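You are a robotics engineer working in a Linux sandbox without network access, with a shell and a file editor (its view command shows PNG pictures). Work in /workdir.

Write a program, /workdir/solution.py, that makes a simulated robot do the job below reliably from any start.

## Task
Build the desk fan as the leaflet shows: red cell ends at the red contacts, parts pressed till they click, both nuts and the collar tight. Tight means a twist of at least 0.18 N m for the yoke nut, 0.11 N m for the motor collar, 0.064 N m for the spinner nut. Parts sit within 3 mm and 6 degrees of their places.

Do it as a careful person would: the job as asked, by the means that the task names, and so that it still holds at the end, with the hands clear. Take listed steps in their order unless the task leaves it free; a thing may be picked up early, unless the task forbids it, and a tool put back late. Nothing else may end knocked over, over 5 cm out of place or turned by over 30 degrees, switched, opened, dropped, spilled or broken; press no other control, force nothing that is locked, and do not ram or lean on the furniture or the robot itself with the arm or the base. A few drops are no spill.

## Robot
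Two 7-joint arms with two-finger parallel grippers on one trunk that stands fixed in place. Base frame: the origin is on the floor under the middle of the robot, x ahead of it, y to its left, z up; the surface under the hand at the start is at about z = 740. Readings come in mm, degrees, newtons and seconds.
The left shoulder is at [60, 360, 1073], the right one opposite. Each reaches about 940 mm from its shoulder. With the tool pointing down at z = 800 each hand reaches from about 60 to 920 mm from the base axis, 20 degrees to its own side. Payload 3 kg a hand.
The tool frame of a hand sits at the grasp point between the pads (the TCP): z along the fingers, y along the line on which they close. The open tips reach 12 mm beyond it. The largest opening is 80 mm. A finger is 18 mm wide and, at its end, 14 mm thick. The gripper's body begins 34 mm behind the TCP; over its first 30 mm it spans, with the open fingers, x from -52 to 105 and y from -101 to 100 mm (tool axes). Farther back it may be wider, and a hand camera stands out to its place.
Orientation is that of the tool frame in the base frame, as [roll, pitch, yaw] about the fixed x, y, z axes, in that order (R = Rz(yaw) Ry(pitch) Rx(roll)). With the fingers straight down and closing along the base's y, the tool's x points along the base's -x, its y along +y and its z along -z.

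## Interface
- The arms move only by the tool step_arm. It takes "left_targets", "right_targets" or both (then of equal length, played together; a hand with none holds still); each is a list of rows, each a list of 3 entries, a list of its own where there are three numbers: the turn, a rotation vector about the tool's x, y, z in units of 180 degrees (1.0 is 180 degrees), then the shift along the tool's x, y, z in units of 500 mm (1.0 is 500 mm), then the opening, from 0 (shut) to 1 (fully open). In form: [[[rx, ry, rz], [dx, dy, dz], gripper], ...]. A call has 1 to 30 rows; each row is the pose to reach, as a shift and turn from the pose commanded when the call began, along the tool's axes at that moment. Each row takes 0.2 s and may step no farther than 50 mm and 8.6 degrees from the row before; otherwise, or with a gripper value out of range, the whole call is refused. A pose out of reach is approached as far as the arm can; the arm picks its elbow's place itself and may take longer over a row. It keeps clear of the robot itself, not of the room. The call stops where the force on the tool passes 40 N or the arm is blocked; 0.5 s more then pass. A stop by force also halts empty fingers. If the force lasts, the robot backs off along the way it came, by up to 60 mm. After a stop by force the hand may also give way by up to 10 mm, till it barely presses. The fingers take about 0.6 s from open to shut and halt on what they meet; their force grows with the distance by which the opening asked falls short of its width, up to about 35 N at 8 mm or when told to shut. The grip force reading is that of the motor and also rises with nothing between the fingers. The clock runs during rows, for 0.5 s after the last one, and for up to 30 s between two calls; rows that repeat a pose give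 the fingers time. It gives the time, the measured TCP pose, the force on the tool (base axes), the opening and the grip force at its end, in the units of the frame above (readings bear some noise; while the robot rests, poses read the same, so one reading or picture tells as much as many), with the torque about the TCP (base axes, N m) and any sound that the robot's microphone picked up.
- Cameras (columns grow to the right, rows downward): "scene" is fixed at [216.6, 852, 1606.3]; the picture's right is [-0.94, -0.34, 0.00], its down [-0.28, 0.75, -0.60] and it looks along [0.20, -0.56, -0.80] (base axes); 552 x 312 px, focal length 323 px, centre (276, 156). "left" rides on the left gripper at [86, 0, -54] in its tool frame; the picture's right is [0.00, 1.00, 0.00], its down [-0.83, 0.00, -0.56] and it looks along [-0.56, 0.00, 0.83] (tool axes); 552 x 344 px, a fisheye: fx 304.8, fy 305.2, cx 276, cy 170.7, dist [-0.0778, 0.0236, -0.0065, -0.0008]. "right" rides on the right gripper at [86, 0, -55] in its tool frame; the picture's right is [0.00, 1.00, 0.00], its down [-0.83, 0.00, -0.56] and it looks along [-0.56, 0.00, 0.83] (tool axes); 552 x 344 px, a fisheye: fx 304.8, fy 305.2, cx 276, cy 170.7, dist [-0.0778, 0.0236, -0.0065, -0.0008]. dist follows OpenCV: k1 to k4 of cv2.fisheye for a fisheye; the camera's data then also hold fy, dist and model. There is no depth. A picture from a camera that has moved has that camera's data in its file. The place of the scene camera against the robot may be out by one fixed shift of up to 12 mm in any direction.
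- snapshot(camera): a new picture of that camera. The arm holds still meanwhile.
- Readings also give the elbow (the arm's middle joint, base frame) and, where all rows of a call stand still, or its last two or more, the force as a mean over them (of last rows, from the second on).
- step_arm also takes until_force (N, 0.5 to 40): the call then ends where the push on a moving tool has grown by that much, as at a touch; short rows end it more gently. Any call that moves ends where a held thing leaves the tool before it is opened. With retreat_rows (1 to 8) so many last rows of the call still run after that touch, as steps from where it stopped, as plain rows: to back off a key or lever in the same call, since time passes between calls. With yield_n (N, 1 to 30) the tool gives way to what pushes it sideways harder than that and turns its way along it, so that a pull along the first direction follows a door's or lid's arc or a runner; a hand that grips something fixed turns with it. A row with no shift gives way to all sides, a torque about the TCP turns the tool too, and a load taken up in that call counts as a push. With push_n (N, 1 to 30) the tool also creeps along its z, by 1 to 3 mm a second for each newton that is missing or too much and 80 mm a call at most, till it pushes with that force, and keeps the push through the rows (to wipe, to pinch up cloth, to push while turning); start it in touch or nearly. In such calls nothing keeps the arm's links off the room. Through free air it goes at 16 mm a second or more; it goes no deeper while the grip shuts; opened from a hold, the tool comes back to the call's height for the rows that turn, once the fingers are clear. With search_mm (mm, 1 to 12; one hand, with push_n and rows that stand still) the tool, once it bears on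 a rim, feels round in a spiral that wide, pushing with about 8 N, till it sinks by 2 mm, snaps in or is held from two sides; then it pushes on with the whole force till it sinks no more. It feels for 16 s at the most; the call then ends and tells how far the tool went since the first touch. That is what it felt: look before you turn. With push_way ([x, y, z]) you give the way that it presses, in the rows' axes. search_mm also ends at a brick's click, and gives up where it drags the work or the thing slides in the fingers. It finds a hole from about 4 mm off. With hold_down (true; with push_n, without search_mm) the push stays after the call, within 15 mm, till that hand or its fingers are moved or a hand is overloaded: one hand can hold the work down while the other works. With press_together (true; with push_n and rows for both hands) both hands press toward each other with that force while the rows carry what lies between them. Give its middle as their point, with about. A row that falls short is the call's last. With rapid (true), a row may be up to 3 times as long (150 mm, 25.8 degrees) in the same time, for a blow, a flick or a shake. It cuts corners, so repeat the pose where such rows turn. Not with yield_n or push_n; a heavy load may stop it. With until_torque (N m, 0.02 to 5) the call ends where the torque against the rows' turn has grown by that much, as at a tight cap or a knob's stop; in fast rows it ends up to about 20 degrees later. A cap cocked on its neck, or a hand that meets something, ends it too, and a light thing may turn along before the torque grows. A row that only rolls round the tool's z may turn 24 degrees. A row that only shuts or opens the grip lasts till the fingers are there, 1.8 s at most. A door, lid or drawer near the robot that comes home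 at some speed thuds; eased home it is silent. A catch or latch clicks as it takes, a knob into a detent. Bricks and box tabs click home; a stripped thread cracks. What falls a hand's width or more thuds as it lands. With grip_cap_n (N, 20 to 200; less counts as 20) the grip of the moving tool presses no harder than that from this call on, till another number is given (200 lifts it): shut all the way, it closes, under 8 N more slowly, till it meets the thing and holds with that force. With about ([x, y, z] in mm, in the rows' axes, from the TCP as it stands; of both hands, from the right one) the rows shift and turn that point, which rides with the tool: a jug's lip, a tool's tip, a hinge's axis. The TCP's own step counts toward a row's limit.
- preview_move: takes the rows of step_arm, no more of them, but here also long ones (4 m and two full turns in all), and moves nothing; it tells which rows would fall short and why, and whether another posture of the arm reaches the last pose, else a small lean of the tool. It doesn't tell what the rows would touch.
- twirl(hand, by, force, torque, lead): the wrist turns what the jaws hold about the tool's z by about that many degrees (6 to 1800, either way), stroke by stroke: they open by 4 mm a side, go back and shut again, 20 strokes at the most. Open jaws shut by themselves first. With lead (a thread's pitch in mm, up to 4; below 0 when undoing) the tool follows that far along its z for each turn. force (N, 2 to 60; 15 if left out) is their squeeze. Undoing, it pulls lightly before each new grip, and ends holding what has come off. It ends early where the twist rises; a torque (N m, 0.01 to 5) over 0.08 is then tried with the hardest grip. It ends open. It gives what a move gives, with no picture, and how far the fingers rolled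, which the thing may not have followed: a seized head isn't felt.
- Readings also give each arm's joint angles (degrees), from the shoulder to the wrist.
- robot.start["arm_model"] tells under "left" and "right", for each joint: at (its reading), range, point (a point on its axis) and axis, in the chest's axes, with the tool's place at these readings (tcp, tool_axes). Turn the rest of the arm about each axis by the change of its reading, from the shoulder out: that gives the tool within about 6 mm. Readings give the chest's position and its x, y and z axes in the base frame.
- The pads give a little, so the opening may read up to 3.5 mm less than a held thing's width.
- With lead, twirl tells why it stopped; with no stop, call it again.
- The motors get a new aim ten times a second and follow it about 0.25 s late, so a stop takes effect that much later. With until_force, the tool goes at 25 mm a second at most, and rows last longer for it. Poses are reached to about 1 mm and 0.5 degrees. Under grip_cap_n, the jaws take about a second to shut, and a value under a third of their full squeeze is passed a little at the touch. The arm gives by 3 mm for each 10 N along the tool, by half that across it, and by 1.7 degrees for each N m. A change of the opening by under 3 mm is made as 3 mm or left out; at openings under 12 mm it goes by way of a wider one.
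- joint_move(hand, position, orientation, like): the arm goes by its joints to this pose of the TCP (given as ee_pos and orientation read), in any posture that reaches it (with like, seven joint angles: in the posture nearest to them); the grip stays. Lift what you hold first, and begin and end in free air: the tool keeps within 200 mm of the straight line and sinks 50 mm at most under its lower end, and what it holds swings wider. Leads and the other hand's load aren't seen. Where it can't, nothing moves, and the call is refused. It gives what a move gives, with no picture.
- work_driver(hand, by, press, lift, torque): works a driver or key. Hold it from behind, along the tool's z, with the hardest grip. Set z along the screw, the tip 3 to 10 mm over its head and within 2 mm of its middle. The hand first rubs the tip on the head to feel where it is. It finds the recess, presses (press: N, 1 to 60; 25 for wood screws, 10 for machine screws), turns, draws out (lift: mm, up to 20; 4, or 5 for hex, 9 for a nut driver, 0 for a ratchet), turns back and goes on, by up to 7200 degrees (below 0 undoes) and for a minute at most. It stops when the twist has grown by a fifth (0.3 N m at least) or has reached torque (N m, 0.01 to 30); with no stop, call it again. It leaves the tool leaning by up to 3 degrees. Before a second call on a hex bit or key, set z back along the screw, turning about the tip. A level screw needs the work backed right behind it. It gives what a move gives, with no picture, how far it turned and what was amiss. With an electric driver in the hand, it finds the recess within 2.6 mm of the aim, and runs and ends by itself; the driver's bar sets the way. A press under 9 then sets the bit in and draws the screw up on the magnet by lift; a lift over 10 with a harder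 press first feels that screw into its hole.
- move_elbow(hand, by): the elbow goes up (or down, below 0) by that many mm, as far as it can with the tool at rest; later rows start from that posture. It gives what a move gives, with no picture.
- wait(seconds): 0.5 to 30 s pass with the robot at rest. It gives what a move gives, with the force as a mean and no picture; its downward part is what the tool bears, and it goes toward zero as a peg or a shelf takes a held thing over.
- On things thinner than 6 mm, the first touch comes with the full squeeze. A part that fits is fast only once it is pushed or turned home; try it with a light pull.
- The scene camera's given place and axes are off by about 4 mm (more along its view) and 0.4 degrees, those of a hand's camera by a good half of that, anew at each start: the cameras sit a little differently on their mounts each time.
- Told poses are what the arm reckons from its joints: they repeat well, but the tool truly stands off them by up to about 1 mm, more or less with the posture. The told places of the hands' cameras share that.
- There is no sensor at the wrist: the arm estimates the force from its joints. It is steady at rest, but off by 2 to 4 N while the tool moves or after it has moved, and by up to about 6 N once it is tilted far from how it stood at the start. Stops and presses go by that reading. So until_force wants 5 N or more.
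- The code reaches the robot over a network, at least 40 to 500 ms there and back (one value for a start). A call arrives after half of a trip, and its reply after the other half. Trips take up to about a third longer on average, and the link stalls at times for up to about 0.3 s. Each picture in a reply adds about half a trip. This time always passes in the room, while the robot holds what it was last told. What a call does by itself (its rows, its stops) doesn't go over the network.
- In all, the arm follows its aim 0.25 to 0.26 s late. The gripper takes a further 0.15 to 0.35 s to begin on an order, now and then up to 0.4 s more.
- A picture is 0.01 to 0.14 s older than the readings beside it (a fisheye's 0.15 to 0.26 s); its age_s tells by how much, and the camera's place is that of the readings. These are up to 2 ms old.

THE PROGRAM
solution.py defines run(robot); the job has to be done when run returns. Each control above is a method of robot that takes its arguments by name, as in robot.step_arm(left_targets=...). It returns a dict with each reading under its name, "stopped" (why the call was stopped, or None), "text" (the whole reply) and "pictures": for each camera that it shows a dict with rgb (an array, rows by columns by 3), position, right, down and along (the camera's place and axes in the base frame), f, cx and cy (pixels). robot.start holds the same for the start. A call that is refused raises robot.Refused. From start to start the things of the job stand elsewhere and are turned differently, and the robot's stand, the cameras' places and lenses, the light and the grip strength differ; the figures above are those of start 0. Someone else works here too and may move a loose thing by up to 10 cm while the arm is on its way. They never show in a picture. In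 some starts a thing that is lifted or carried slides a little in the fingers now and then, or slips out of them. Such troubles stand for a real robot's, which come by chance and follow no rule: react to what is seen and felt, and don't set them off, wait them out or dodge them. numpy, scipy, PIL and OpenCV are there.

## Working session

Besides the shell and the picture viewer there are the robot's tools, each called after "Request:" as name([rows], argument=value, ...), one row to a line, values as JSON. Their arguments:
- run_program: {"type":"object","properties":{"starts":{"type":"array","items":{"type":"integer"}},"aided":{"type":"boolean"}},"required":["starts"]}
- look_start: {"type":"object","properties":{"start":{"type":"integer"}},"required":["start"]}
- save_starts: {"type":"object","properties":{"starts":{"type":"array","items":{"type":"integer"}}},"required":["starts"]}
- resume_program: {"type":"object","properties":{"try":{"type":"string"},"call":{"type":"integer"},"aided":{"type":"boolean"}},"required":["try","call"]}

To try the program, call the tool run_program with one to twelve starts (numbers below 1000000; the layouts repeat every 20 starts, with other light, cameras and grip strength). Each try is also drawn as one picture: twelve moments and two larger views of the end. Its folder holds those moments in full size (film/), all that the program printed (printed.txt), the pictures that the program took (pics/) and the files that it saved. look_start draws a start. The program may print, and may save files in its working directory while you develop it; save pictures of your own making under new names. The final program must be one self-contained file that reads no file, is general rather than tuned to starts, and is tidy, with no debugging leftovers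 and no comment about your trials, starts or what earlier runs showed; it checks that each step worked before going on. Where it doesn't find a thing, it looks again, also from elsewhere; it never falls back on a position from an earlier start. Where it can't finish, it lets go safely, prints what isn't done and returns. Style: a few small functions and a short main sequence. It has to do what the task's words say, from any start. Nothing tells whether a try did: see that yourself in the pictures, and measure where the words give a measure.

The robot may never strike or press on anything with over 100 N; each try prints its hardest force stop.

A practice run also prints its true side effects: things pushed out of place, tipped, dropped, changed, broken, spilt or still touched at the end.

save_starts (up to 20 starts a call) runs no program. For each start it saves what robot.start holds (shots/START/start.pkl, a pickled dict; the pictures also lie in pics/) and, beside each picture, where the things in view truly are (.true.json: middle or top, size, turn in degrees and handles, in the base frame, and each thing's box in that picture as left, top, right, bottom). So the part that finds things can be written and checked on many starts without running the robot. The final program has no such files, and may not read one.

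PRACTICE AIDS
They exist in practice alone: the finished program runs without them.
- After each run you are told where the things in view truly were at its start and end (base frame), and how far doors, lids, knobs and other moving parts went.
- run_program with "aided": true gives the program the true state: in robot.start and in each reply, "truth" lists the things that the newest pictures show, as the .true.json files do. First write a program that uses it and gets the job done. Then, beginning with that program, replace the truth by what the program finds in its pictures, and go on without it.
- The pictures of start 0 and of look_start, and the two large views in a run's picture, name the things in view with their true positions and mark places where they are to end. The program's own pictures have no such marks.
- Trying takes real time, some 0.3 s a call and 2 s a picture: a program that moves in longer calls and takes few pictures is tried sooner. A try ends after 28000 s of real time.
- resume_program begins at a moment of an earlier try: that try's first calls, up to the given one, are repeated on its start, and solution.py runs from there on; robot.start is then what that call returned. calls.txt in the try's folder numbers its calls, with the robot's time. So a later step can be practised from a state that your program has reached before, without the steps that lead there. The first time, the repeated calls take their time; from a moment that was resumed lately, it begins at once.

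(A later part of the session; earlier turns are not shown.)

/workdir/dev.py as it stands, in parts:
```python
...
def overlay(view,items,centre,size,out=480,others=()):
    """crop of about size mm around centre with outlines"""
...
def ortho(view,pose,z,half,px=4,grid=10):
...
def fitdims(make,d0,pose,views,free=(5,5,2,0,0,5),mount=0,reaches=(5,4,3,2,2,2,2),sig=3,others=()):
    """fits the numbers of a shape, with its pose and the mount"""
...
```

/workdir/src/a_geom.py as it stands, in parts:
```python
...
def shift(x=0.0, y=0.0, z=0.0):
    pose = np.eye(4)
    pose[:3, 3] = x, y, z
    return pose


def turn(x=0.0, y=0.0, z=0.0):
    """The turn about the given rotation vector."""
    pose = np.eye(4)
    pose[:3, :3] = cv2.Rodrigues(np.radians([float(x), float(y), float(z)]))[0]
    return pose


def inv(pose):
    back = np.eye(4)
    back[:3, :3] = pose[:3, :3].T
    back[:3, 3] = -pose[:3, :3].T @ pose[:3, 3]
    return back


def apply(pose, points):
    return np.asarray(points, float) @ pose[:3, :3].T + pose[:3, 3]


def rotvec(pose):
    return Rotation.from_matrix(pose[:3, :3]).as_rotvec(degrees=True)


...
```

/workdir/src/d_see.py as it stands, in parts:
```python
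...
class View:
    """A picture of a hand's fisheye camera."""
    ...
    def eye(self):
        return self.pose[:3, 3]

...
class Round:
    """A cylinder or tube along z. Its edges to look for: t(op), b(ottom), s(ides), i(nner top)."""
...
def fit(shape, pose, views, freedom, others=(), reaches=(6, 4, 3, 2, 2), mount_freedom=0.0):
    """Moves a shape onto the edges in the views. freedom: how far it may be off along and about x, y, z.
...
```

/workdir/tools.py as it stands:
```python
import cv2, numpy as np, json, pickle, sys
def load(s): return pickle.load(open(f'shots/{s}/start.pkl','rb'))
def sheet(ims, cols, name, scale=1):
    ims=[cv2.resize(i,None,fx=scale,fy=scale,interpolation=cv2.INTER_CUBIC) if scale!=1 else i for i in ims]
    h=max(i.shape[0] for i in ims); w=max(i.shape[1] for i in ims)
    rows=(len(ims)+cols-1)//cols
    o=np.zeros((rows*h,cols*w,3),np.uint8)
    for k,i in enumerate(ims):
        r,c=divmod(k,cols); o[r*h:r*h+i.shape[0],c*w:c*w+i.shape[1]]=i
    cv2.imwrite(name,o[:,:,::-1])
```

View /workdir/v/a.png

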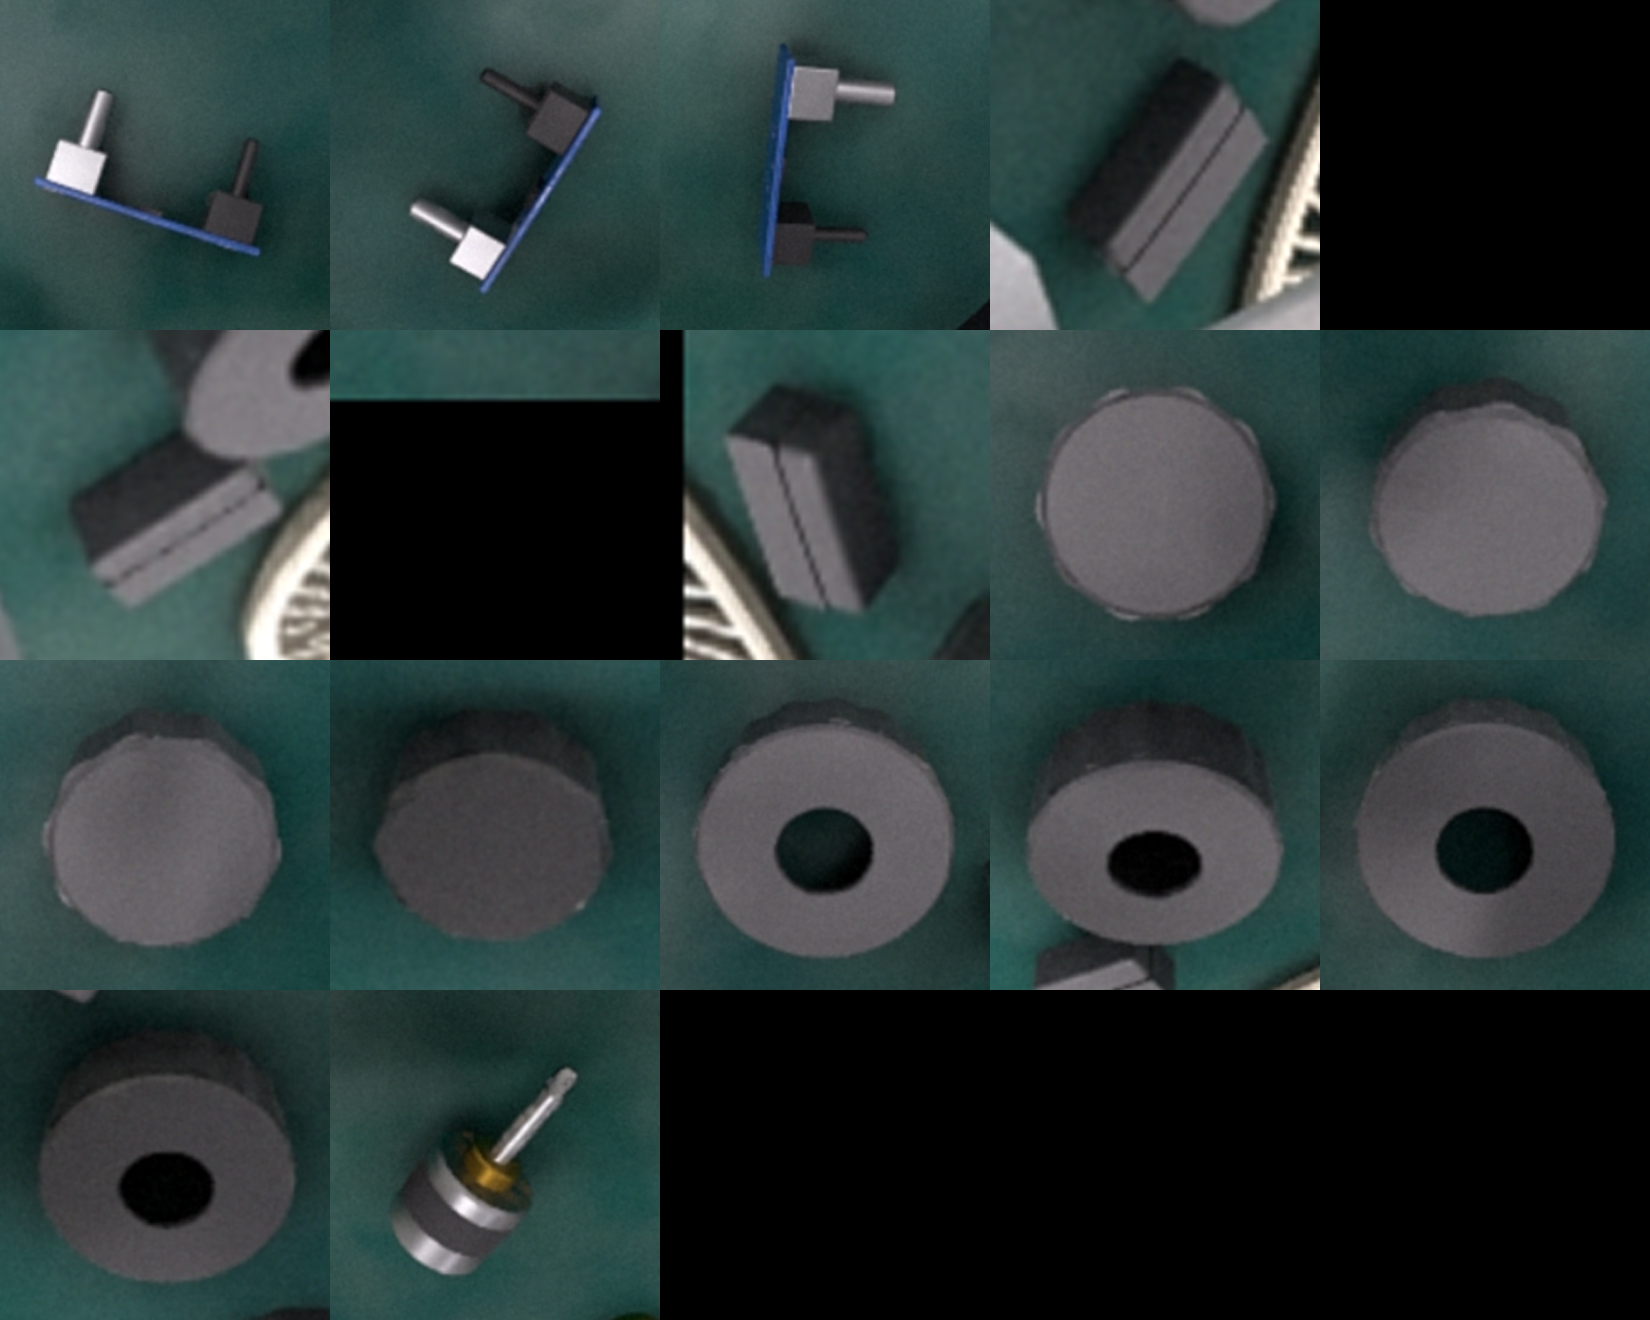

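View /workdir/v/leaf1.png

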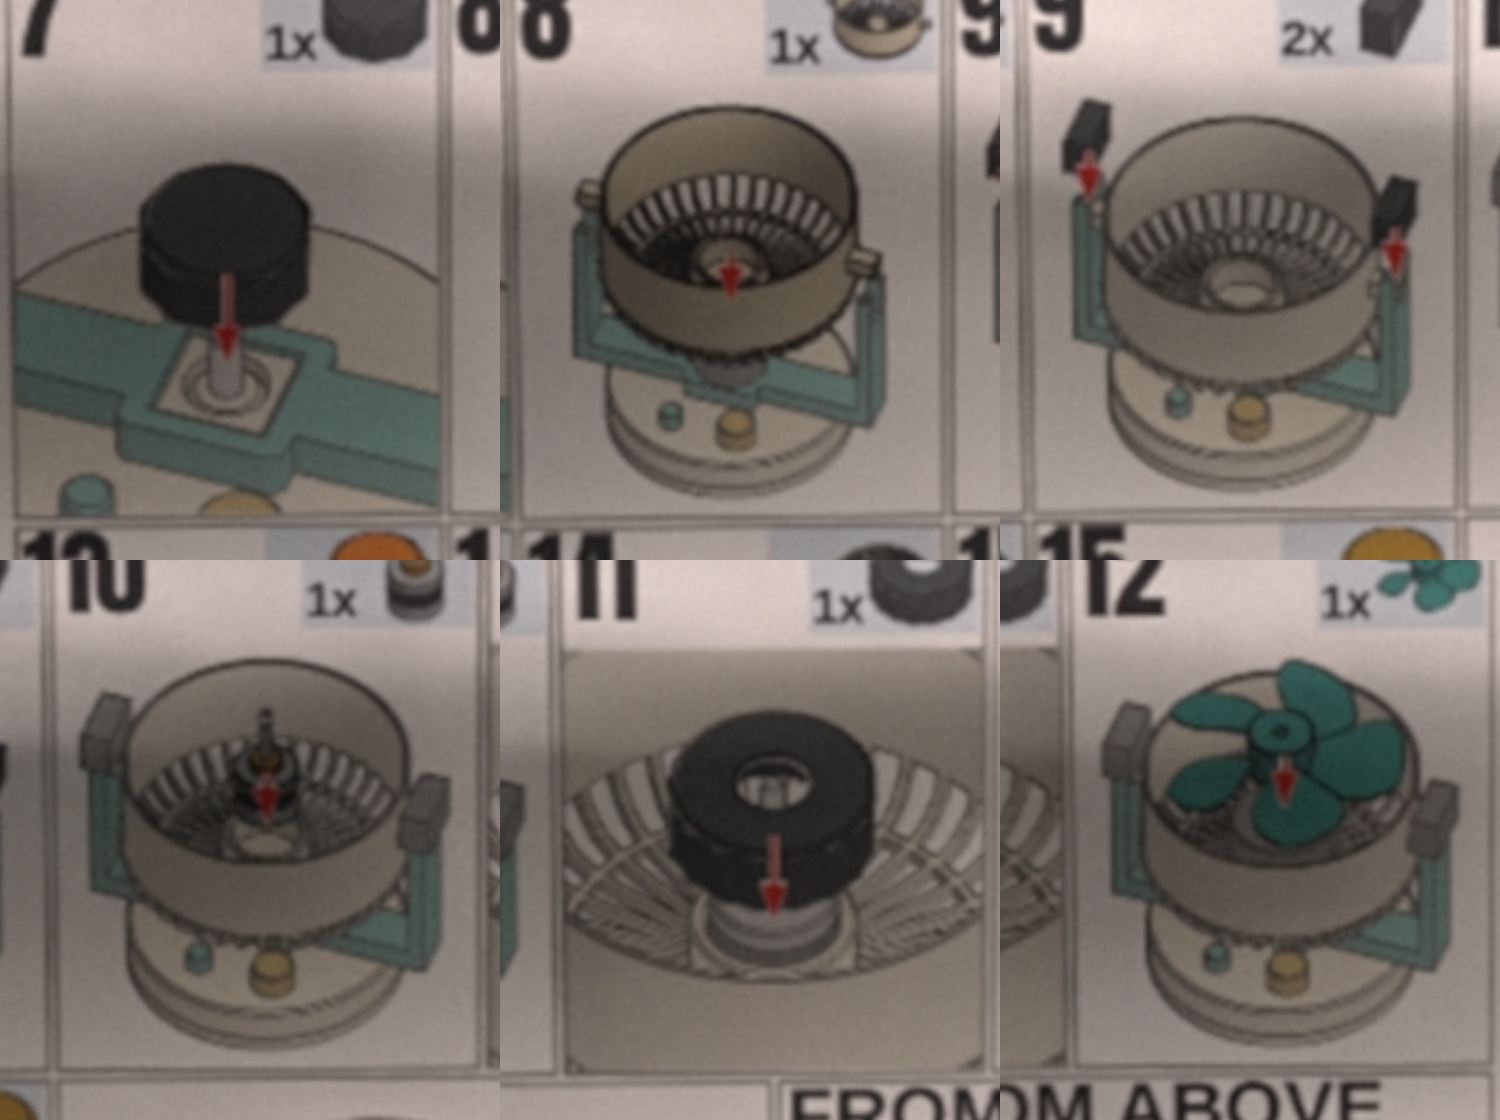

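```bash
cd /workdir && cat > m3.py <<'EOF'
from dev import *
p3=pickle.load(open('parts3.pkl','rb'))
q=pickle.load(open('runs/005_start3/parts.pkl','rb'))
print(type(q), [ (k,len(v)) for k,v in q.items()] if isinstance(q,dict) else len(q))
EOF
python3 m3.py; cat runs/005_start3/printed.txt | head -30
```

```text
<class 'dict'> [(('foot', 34), 12), (('foot', 0), 12), (('weight', 34), 12), (('weight', 15), 12), (('yoke', 34), 12), (('yoke', 0), 12), (('cells', 34), 12), (('cells', 15), 12), (('cover', 34), 12), (('cover', 15), 12), (('button', 34), 12), (('button', 15), 12), (('drum', 34), 12), (('drum', 0), 12), (('spin', 34), 12), (('spin', 15), 12), (('rotor', 34), 12), (('rotor', 15), 12), (('board', 34), 12), (('board', 15), 12), (('knob', 34), 12), (('knob', 15), 12), (('nut', 34), 12), (('nut', 15), 12), (('cap', 34), 12), (('cap', 0), 12), (('cap2', 34), 12), (('cap2', 0), 12), (('motor', 34), 12), (('motor', 0), 12), (('collar', 34), 12), (('collar', 0), 12), (('guard', 34), 12), (('guard', 0), 12)]
['stopped', 'text', 'clock', 'left_ee_pos', 'left_orientation', 'left_ft_force', 'left_torque', 'left_gripper_width', 'left_gripper_force', 'left_joint angles', 'left_elbow', 'right_ee_pos', 'right_orientation', 'right_ft_force', 'right_torque', 'right_gripper_width', 'right_gripper_force', 'right_joint angles', 'right_elbow', 'chest position', 'chest axes', 'truth', 'pictures', 'arm_model']
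[{'name': 'desk fan foot', 'centre': [504.0, 164.0, 769.0], 'size': [136.0, 136.0, 58.0], 'yaw': 8.0, 'tilt': 0, 'foot_top_z': [740.0, 798.0]}, {'name': 'steel weight', 'centre': [302.0, 548.0, 750.0], 'size': [37.0, 37.0, 20.0], 'yaw': -128.0, 'tilt': 0, 'foot_top_z': [740.0, 760.0]}, {'name': 'teal yoke', 'centre': [458.0, 582.0, 789.0], 'size': [172.0, 42.0, 98.0], 'yaw': 154.0, 'tilt': 0, 'foot_top_z': [740.0, 838.0]}, {'name': 'teal rotor', 'centre': [347.0, -25.0, 752.0], 'size': [119.0, 118.0, 24.0], 'yaw': -89.0, 'tilt': 0, 'foot_top_z': [740.0, 764.0]}, {'name': 'green cell', 'centre': [316.0, 241.0, 754.0], 'size': [18.0, 65.0, 18.0], 'yaw': -69.0, 'tilt': 8, 'foot_top_z': [744.0, 765.0]}, {'name': 'green cell', 'centre': [331.0, 200.0, 754.0], 'size': [18.0, 65.0, 18.0], 'yaw': -69.0, 'tilt': 8, 'foot_top_z': [744.0, 765.0]}, {'name': 'control board', 'centre': [266.0, -133.0, 746.0], 'size': [54.0, 16.0, 27.0], 'yaw': -60.0, 'tilt': 101, 'foot_top_z': [735.0, 756.0]}, {'name': 'foot cover', 'centre': [301.0, 405.0, 755.0], 'size': [136.0, 136.0, 29.0], 'yaw': 1.0, 'tilt': 0, 'foot_top_z': [740.0, 769.0]}, {'name': 'teal button', 'centre': [330.0, 134.0, 745.0], 'size': [13.0, 13.0, 10.0], 'yaw': 76.0, 'tilt': 0, 'foot_top_z': [740.0, 750.0]}, {'name': 'speed knob', 'centre': [290.0, -224.0, 746.0], 'size': [21.0, 21.0, 13.0], 'yaw': -161.0, 'tilt': 0, 'foot_top_z': [740.0, 753.0]}, {'name': 'yoke nut', 'centre': [376.0, -171.0, 749.0], 'size': [41.0, 41.0, 18.0], 'yaw': -21.0, 'tilt': 0, 'foot_top_z': [740.0, 758.0]}, {'name': 'fan drum', 'centre': [499.0, 368.0, 774.0], 'size': [173.0, 140.0, 69.0], 'yaw': -71.0, 'tilt': 0, 'foot_top_z': [740.0, 809.0]}, {'name': 'pivot cap', 'centre': [441.0, -301.0, 747.0], 'size': [14.0, 31.0, 22.0], 'yaw': 33.0, 'tilt':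 90, 'foot_top_z': [740.0, 754.0]}, {'name': 'pivot cap', 'centre': [505.0, -119.0, 747.0], 'size': [14.0, 31.0, 22.0], 'yaw': -121.0, 'tilt': 90, 'foot_top_z': [740.0, 754.0]}, {'name': 'fan motor', 'centre': [655.0, -118.0, 756.0], 'size': [32.0, 32.0, 65.0], 'yaw': -43.0, 'tilt': 90, 'foot_top_z': [740.0, 772.0]}, {'name': 'motor collar', 'centre': [450.0, -135.0, 750.0], 'size': [52.0, 52.0, 21.0], 'yaw': -90.0, 'tilt': 0, 'foot_top_z': [740.0, 761.0]}]
STOP stopped in row 3 (left hand): the force on the tool passed its limit at 49 N (the readings are from after the stop); the commanded pose is now the measured one
cover  angles: [7.7, -26.6, -5.9, 148.8, -3.2, 57.7, 4.1]
right_elbow: [-6.0, -378.0, 1391.9]
left joints allow a turn about the tool's z of: [0.0, -140.0]
chest position: [0.2, -0.0, 1072.9]
chest axes: [[1.0, 0.0, -0.0002], [0.0, 1.0, -0.0001], [0.0002, 0.0001, 1.0]]
stops so far: 1, the hardest at 49 N
[{'name': 'desk fan foot', 'centre': [504.0, 164.0, 769.0], 'size': [136.0, 136.0, 58.0], 'yaw': 8.0, 'tilt': 0, 'foot_top_z': [740.0, 798.0]}, {'name': 'steel weight', 'centre': [302.0, 548.0, 750.0], 'size': [37.0, 37.0, 20.0], 'yaw': -128.0, 'tilt': 0, 'foot_top_z': [740.0, 760.0]}, {'name': 'teal yoke', 'centre': [458.0, 582.0, 789.0], 'size': [172.0, 42.0, 98.0], 'yaw': 153.0, 'tilt': 0, 'foot_top_z': [740.0, 838.0]}, {'name': 'teal rotor', 'centre': [347.0, -25.0, 752.0], 'size': [119.0, 118.0, 24.0], 'yaw': -89.0, 'tilt': 0, 'foot_top_z': [740.0, 764.0]}, {'name': 'green cell', 'centre': [316.0, 241.0, 754.0], 'size': [18.0, 65.0, 18.0], 'yaw': -69.0, 'tilt': 8, 'foot_top_z': [744.0, 765.0]}, {'name': 'green cell', 'centre': [331.0, 200.0, 754.0], 'size': [18.0, 65.0, 18.0], 'yaw': -69.0, 'tilt': 8, 'foot_top_z': [744.0, 765.0]}, {'name': 'control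 board', 'centre': [266.0, -133.0, 746.0], 'size': [54.0, 16.0, 27.0], 'yaw': -60.0, 'tilt': 101, 'foot_top_z': [735.0, 756.0]}, {'name': 'foot cover', 'centre': [301.0, 405.0, 755.0], 'size': [136.0, 136.0, 29.0], 'yaw': 1.0, 'tilt': 0, 'foot_top_z': [740.0, 769.0]}, {'name': 'teal button', 'centre': [378.0, 100.0, 745.0], 'size': [13.0, 13.0, 10.0], 'yaw': 80.0, 'tilt': 0, 'foot_top_z': [740.0, 750.0]}, {'name': 'speed knob', 'centre': [290.0, -224.0, 746.0], 'size': [21.0, 21.0, 13.0], 'yaw': -161.0, 'tilt': 0, 'foot_top_z': [740.0, 753.0]}, {'name': 'yoke nut', 'centre': [376.0, -171.0, 749.0], 'size': [41.0, 41.0, 18.0], 'yaw': -21.0, 'tilt': 0, 'foot_top_z': [740.0, 758.0]}, {'name': 'fan drum', 'centre': [499.0, 368.0, 774.0], 'size': [173.0, 140.0, 69.0], 'yaw': -71.0, 'tilt': 0, 'foot_top_z': [740.0, 809.0]}, {'name': 'pivot cap', 'centre': [441.0, -301.0, 747.0], 'size': [14.0, 31.0, 22.0], 'yaw': 33.0, 'tilt': 90, 'foot_top_z': [740.0, 754.0]}, {'name': 'pivot cap', 'centre': [505.0, -119.0, 747.0], 'size': [14.0, 31.0, 22.0], 'yaw': -121.0, 'tilt': 90, 'foot_top_z': [740.0, 754.0]}, {'name': 'fan motor', 'centre': [655.0, -118.0, 756.0], 'size': [32.0, 32.0, 65.0], 'yaw': -43.0, 'tilt': 90, 'foot_top_z': [740.0, 772.0]}, {'name': 'motor collar', 'centre': [450.0, -135.0, 750.0], 'size': [52.0, 52.0, 21.0], 'yaw': -90.0, 'tilt': 0, 'foot_top_z': [740.0, 761.0]}]
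```

```bash
cd /workdir && cat > m3.py <<'EOF'
from dev import *
q=pickle.load(open('runs/005_start3/parts.pkl','rb'))
def crop(p,c,size,out=270,M=np.eye(4)):
    p=dict(p,tool=np.eye(4),width=80);v=View(p,M);return overlay(v,[],np.array(c,float),size,out)
ims=[]
for k,c,s in (('cap',(441,-301,747),55),('cap2',(505,-119,747),55),('board',(266,-133,746),80),('motor',(655,-118,756),90),('button',(378,100,745),30),('knob',(290,-224,746),40),('rotor',(347,-25,752),130),('cells',(323,220,754),110)):
    for (n,t),p in q.items():
        if n==k: ims.append(crop(p,c,s))
for (n,t),p in q.items():
    if n in('spin','guard'):
        v=View(dict(p,tool=np.eye(4),width=80),np.eye(4));d=v.pose[:3,2];c=v.eye+d*(748-v.eye[2])/d[2];ims.append(crop(p,c,60 if n=='spin' else 160))
sheet(ims,6,'v/a.png')
EOF
python3 m3.py
```

```text
(no output)
```

View /workdir/v/a.png

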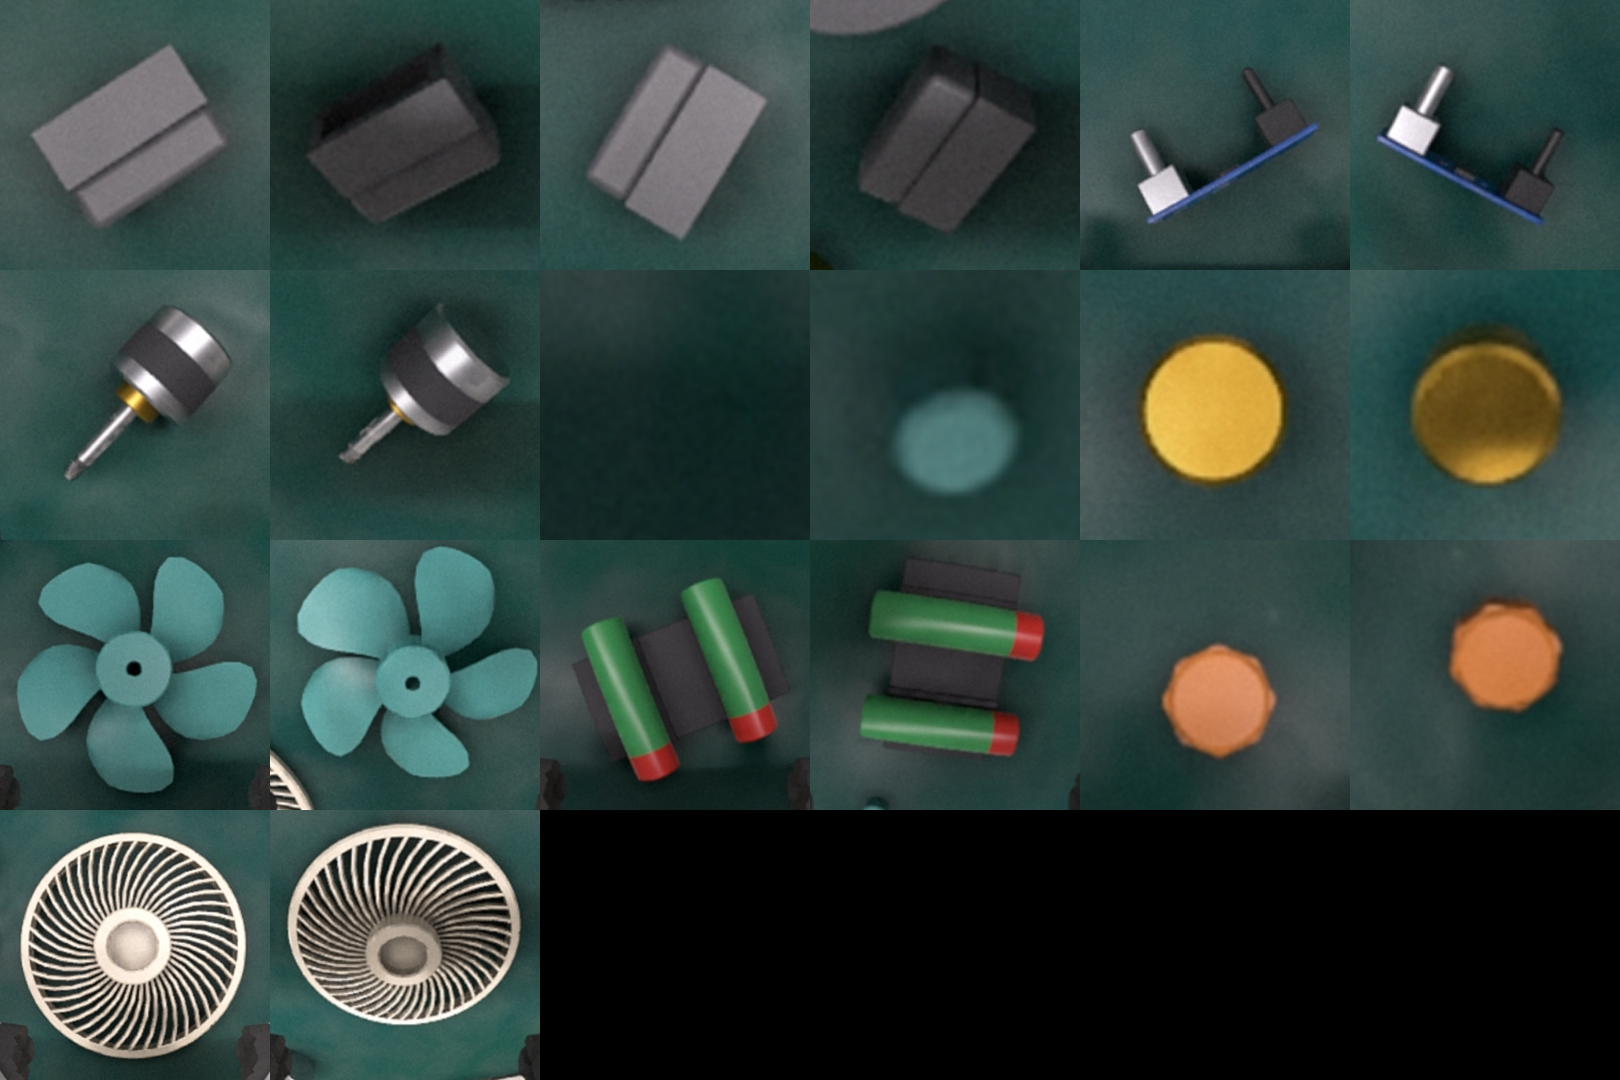

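View /workdir/v/leaf2.png

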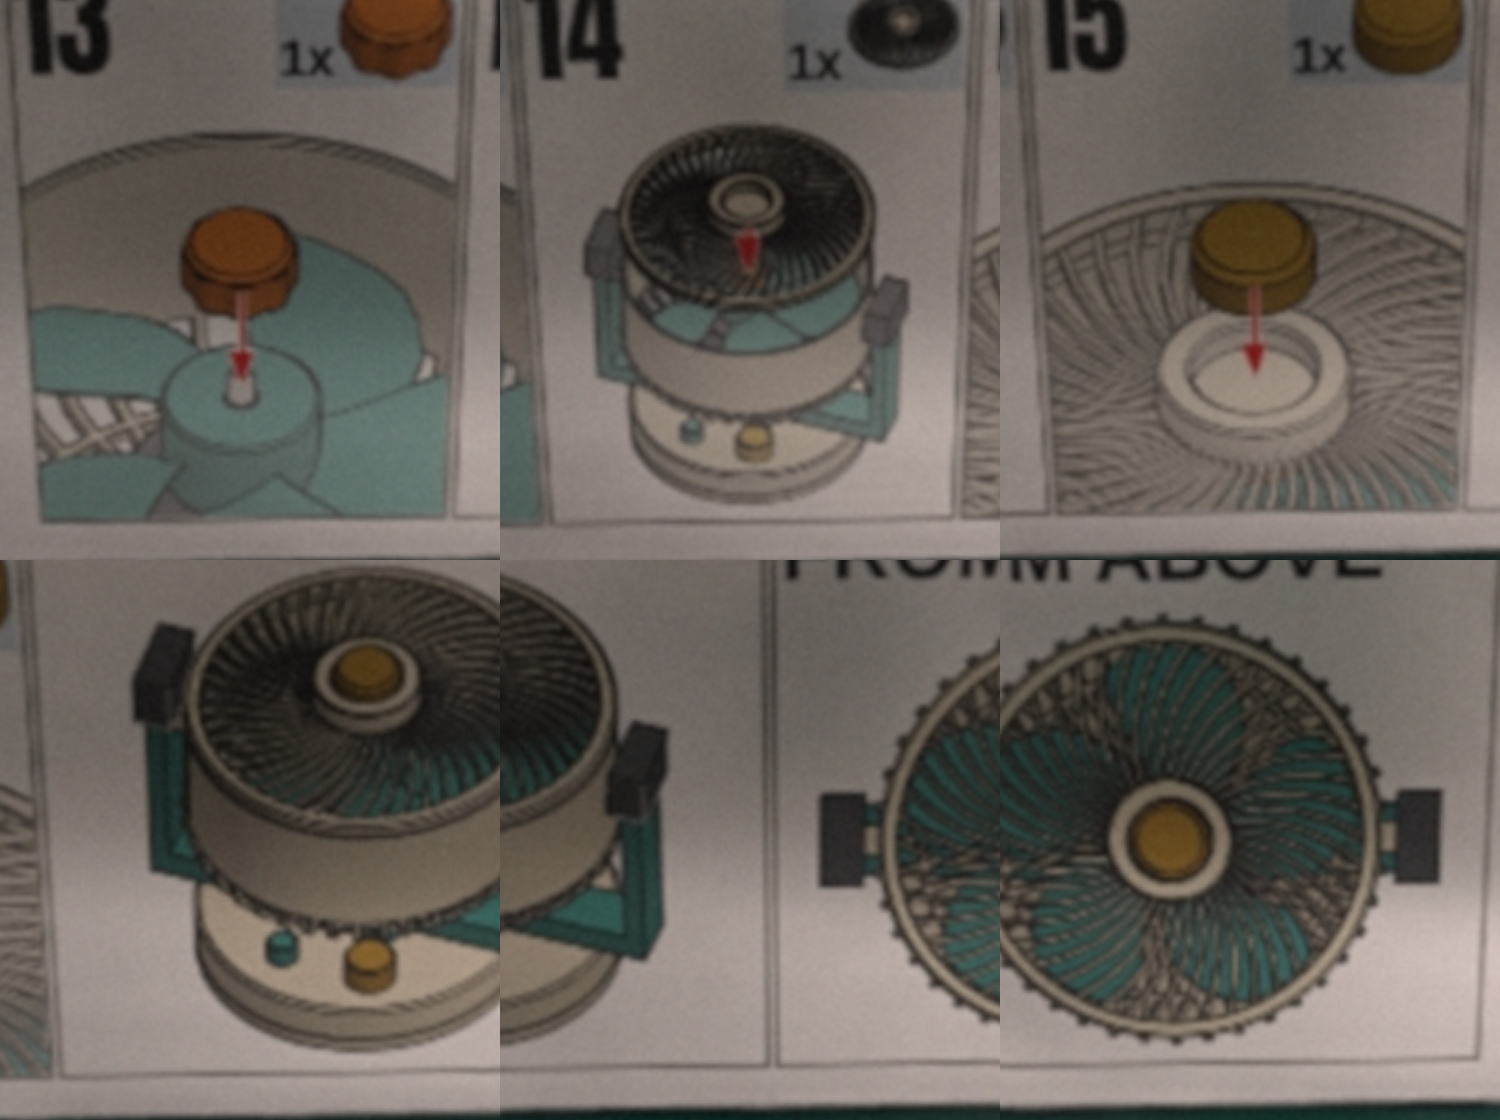

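```bash
cd /workdir && cat > m3.py <<'EOF'
from dev import *
p3=pickle.load(open('parts3.pkl','rb'));p6,t6=pickle.load(open('data/d6.pkl','rb'));p10,t10=pickle.load(open('data/d10.pkl','rb'));p17,t17=pickle.load(open('data/d17.pkl','rb'))
for s,t,p in ((6,t6,p6),(10,t10,p10),(17,t17,p17)):
    print(s,{k:len(v) for k,v in p.items()})
    for a in t:
        if a['name'] in('fan guard','fan motor','control board','spinner nut') or 'badge' in a['name']: print('  ',{k:v for k,v in a.items() if k!='box'})
print(set(a['name'] for a in t6+t10+t17))
for k in('guard','badge'):
    for p in p3[k][:2]:
        v=View(p,np.eye(4));d=v.pose[:3,2];print(k,v.eye+d*(750-v.eye[2])/d[2])
EOF
python3 m3.py
```

```text
6 {'survey': 8, 'foot': 8, 'noise': 11, 'foot cover': 1, 'green cell': 5, 'steel weight': 5, 'fan motor': 4, 'control board': 1, 'hand': 3}
   {'name': 'control board', 'centre': [270.0, -148.0, 746.0], 'size': [54.0, 16.0, 27.0], 'yaw': 121.0, 'tilt': 101, 'foot_top_z': [735.0, 756.0]}
   {'name': 'fan motor', 'centre': [500.0, -74.0, 756.0], 'size': [32.0, 32.0, 65.0], 'yaw': -175.0, 'tilt': 90, 'foot_top_z': [740.0, 772.0]}
   {'name': 'spinner nut', 'centre': [249.0, -7.0, 746.0], 'size': [24.0, 24.0, 12.0], 'yaw': 55.0, 'tilt': 0, 'foot_top_z': [740.0, 752.0]}
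10 {'survey': 8, 'foot': 8, 'foot cover': 1, 'green cell': 2, 'steel weight': 2, 'fan motor': 4, 'control board': 4}
   {'name': 'control board', 'centre': [301.0, 136.0, 746.0], 'size': [54.0, 16.0, 27.0], 'yaw': -73.0, 'tilt': 101, 'foot_top_z': [735.0, 756.0]}
   {'name': 'fan motor', 'centre': [394.0, -205.0, 756.0], 'size': [32.0, 32.0, 65.0], 'yaw': 139.0, 'tilt': 90, 'foot_top_z': [740.0, 772.0]}
   {'name': 'spinner nut', 'centre': [238.0, -109.0, 746.0], 'size': [24.0, 24.0, 12.0], 'yaw': 166.0, 'tilt': 0, 'foot_top_z': [740.0, 752.0]}
17 {'survey': 8, 'foot': 8, 'foot cover': 4, 'green cell': 5, 'steel weight': 2, 'fan motor': 4, 'control board': 4}
   {'name': 'control board', 'centre': [390.0, 134.0, 746.0], 'size': [54.0, 16.0, 27.0], 'yaw': -120.0, 'tilt': 101, 'foot_top_z': [735.0, 756.0]}
   {'name': 'fan motor', 'centre': [393.0, -248.0, 756.0], 'size': [32.0, 32.0, 65.0], 'yaw': 165.0, 'tilt': 90, 'foot_top_z': [740.0, 772.0]}
   {'name': 'spinner nut', 'centre': [411.0, -315.0, 746.0], 'size': [24.0, 24.0, 12.0], 'yaw': 113.0, 'tilt': 0, 'foot_top_z': [740.0, 752.0]}
{'control board', 'teal button', 'speed knob', 'motor collar', 'teal yoke', 'teal rotor', 'fan motor', 'green cell', 'pivot cap', 'spinner nut', 'desk fan foot', 'yoke nut', 'steel weight', 'foot cover', 'fan drum'}
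guard [506.04  -3.88 750.  ]
guard [503.86  -2.73 750.  ]
badge [ 554.02 -163.26  750.  ]
badge [ 551.49 -166.29  750.  ]
```

```bash
cd /workdir && cat > m3.py <<'EOF'
from dev import *
p3=pickle.load(open('parts3.pkl','rb'));p6,t6=pickle.load(open('data/d6.pkl','rb'));p10,t10=pickle.load(open('data/d10.pkl','rb'));p17,t17=pickle.load(open('data/d17.pkl','rb'))
ims=[]
# right mount from collar + nut + guard
V=[View(p,np.eye(4)) for p in p3['collar']]
S=[Round(25,0,21,'ti',bore=10.5)];P=shift(450,-135,740.4)
P,sh=fit(S,P,V,(8,8,.3,0,0,0),reaches=(10,8,6,4));P,sh=fit(S,P,V,(8,8,.3,0,0,0),mount_freedom=(2,2,2,.3,.3,.3),reaches=(8,6,4,3,2,2))
M=inv(V[0].told)@V[0].pose;print(P[:3,3],sh,M[:3,3],rotvec(M))
def do(mk,d,P,pics,M,size,show,zc=10,free=(5,5,0.3,0,0,3),**k):
    V=[View(p,M) for p in pics]
    d,P=fitdims(mk,d,P,V,free=free,sig=0,reaches=(10,8,5,3));d,P=fitdims(mk,d,P,V,free=free,**k)
    ims.extend(overlay(V[i],[(mk(*d),P)],P[:3,3]+[0,0,zc],size,400) for i in show);return d,P
do(lambda r,b,h:[Round(r,0,h,'tbi',bore=b)],[25,10.5,21],shift(450,-135,740.4),p3['collar'],M,70,[0,1])
do(lambda r,h:[Round(r,0,h,'tb')],[19.5,18],shift(376,-171,740.4),p3['nut'],M,60,[0,3])
do(lambda r,b,h,hr,hb,hh:[Round(r,0,h,'tbi',bore=b),Round(hr,h,hh,'ti',bore=hb)],[70,66,8,20,13,24],shift(505,-3,740.4),p3['guard'],M,160,[0,1,2,3])
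do(lambda r,h:[Round(r,0,h,'tb')],[12,10],shift(553,-165,740.4),p3['badge'],M,40,[0,1,2])
do(lambda r,b,h:[Round(r,0,h,'ti',bore=b)],[17,3.2,24],shift(347,-25,740.4),p3['rotor'],M,130,[0,1,2,3,4])
sheet(ims,4,'v/a.png')
pickle.dump(M,open('data/me_right3.pkl','wb'))
EOF
python3 m3.py
```

```text
[ 449.9  -135.23  740.37] 0.626527334853005 [-0.14 -3.21  4.36] [-1.32  0.07 -0.1 ]
dims [25.  10.5 21. ] pose [ 449.94 -135.2   740.29] 0.0 med 0.766 share 0.53 mount 
dims [25.12  9.23 21.06] pose [ 449.94 -135.18  740.39] 0.0 med 0.518 share 0.69 mount 
dims [19.5 18. ] pose [ 376.1  -170.93  740.05] -0.0 med 0.739 share 0.55 mount 
dims [19.46 17.76] pose [ 376.07 -170.95  740.08] -0.0 med 0.653 share 0.6 mount 
dims [70. 66.  8. 20. 13. 24.] pose [505.07  -4.32 740.99] -0.01 med 1.283 share 0.36 mount 
dims [68.03 62.65 12.41 20.77 13.31 23.36] pose [505.87  -4.98 741.06] -0.01 med 0.447 share 0.81 mount 
dims [12. 10.] pose [ 553.72 -157.63  740.88] 0.0 med 1.142 share 0.42 mount 
dims [12.66  9.77] pose [ 553.63 -157.79  741.15] 0.0 med 0.504 share 0.6 mount 
dims [17.   3.2 24. ] pose [343.76 -24.71 740.76] -0.0 med 0.717 share 0.61 mount 
dims [16.65  3.1  24.04] pose [343.66 -24.83 740.76] -0.0 med 0.449 share 0.71 mount 
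```

View /workdir/v/a.png

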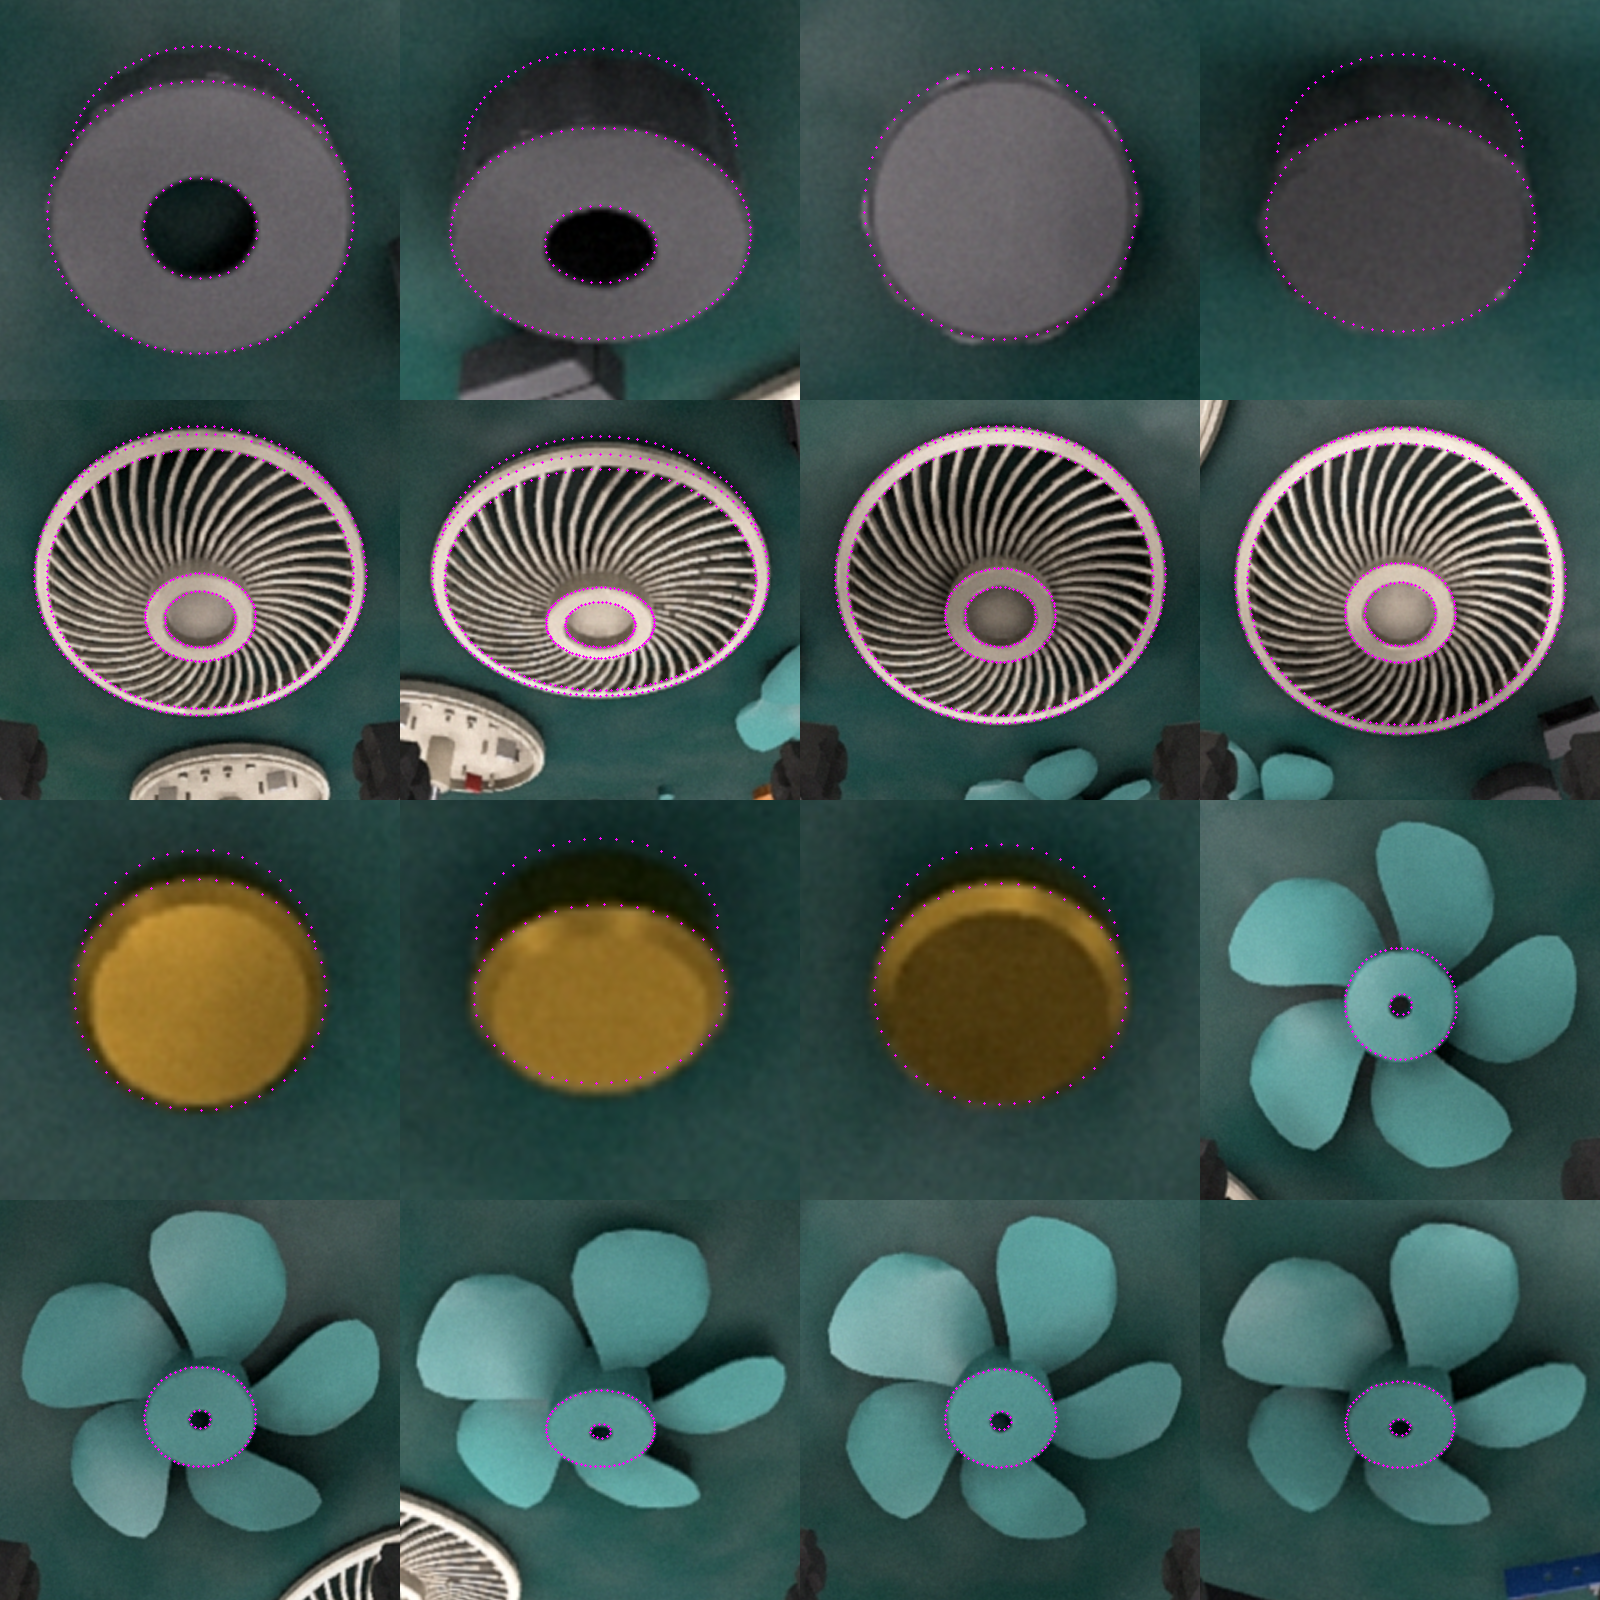

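```bash
cd /workdir && cat > m3.py <<'EOF'
from dev import *
p6,t6=pickle.load(open('data/d6.pkl','rb'))
ims=[]
for p,(A,zz) in zip(p6['hand'],((None,0),)*3):
    v=View(p,np.eye(4));L=p['L']
    e=apply(inv(L),v.eye);print(e)
    # plane through the TCP facing the camera
    if abs(e[1])>abs(e[0]): F=L@turn(x=-90)   # x right, -z up
    else: F=L@turn(z=90)@turn(x=-90)
    ims.append(ortho(v,F@shift(0,60,0),0,130,px=3,grid=20))
sheet(ims[:2],2,'v/a.png')
EOF
python3 m3.py
```

```text
[  -1.12 -349.38   -9.01]
[-349.4    0.5    2.1]
[ -1.12 349.31  -7.09]
```

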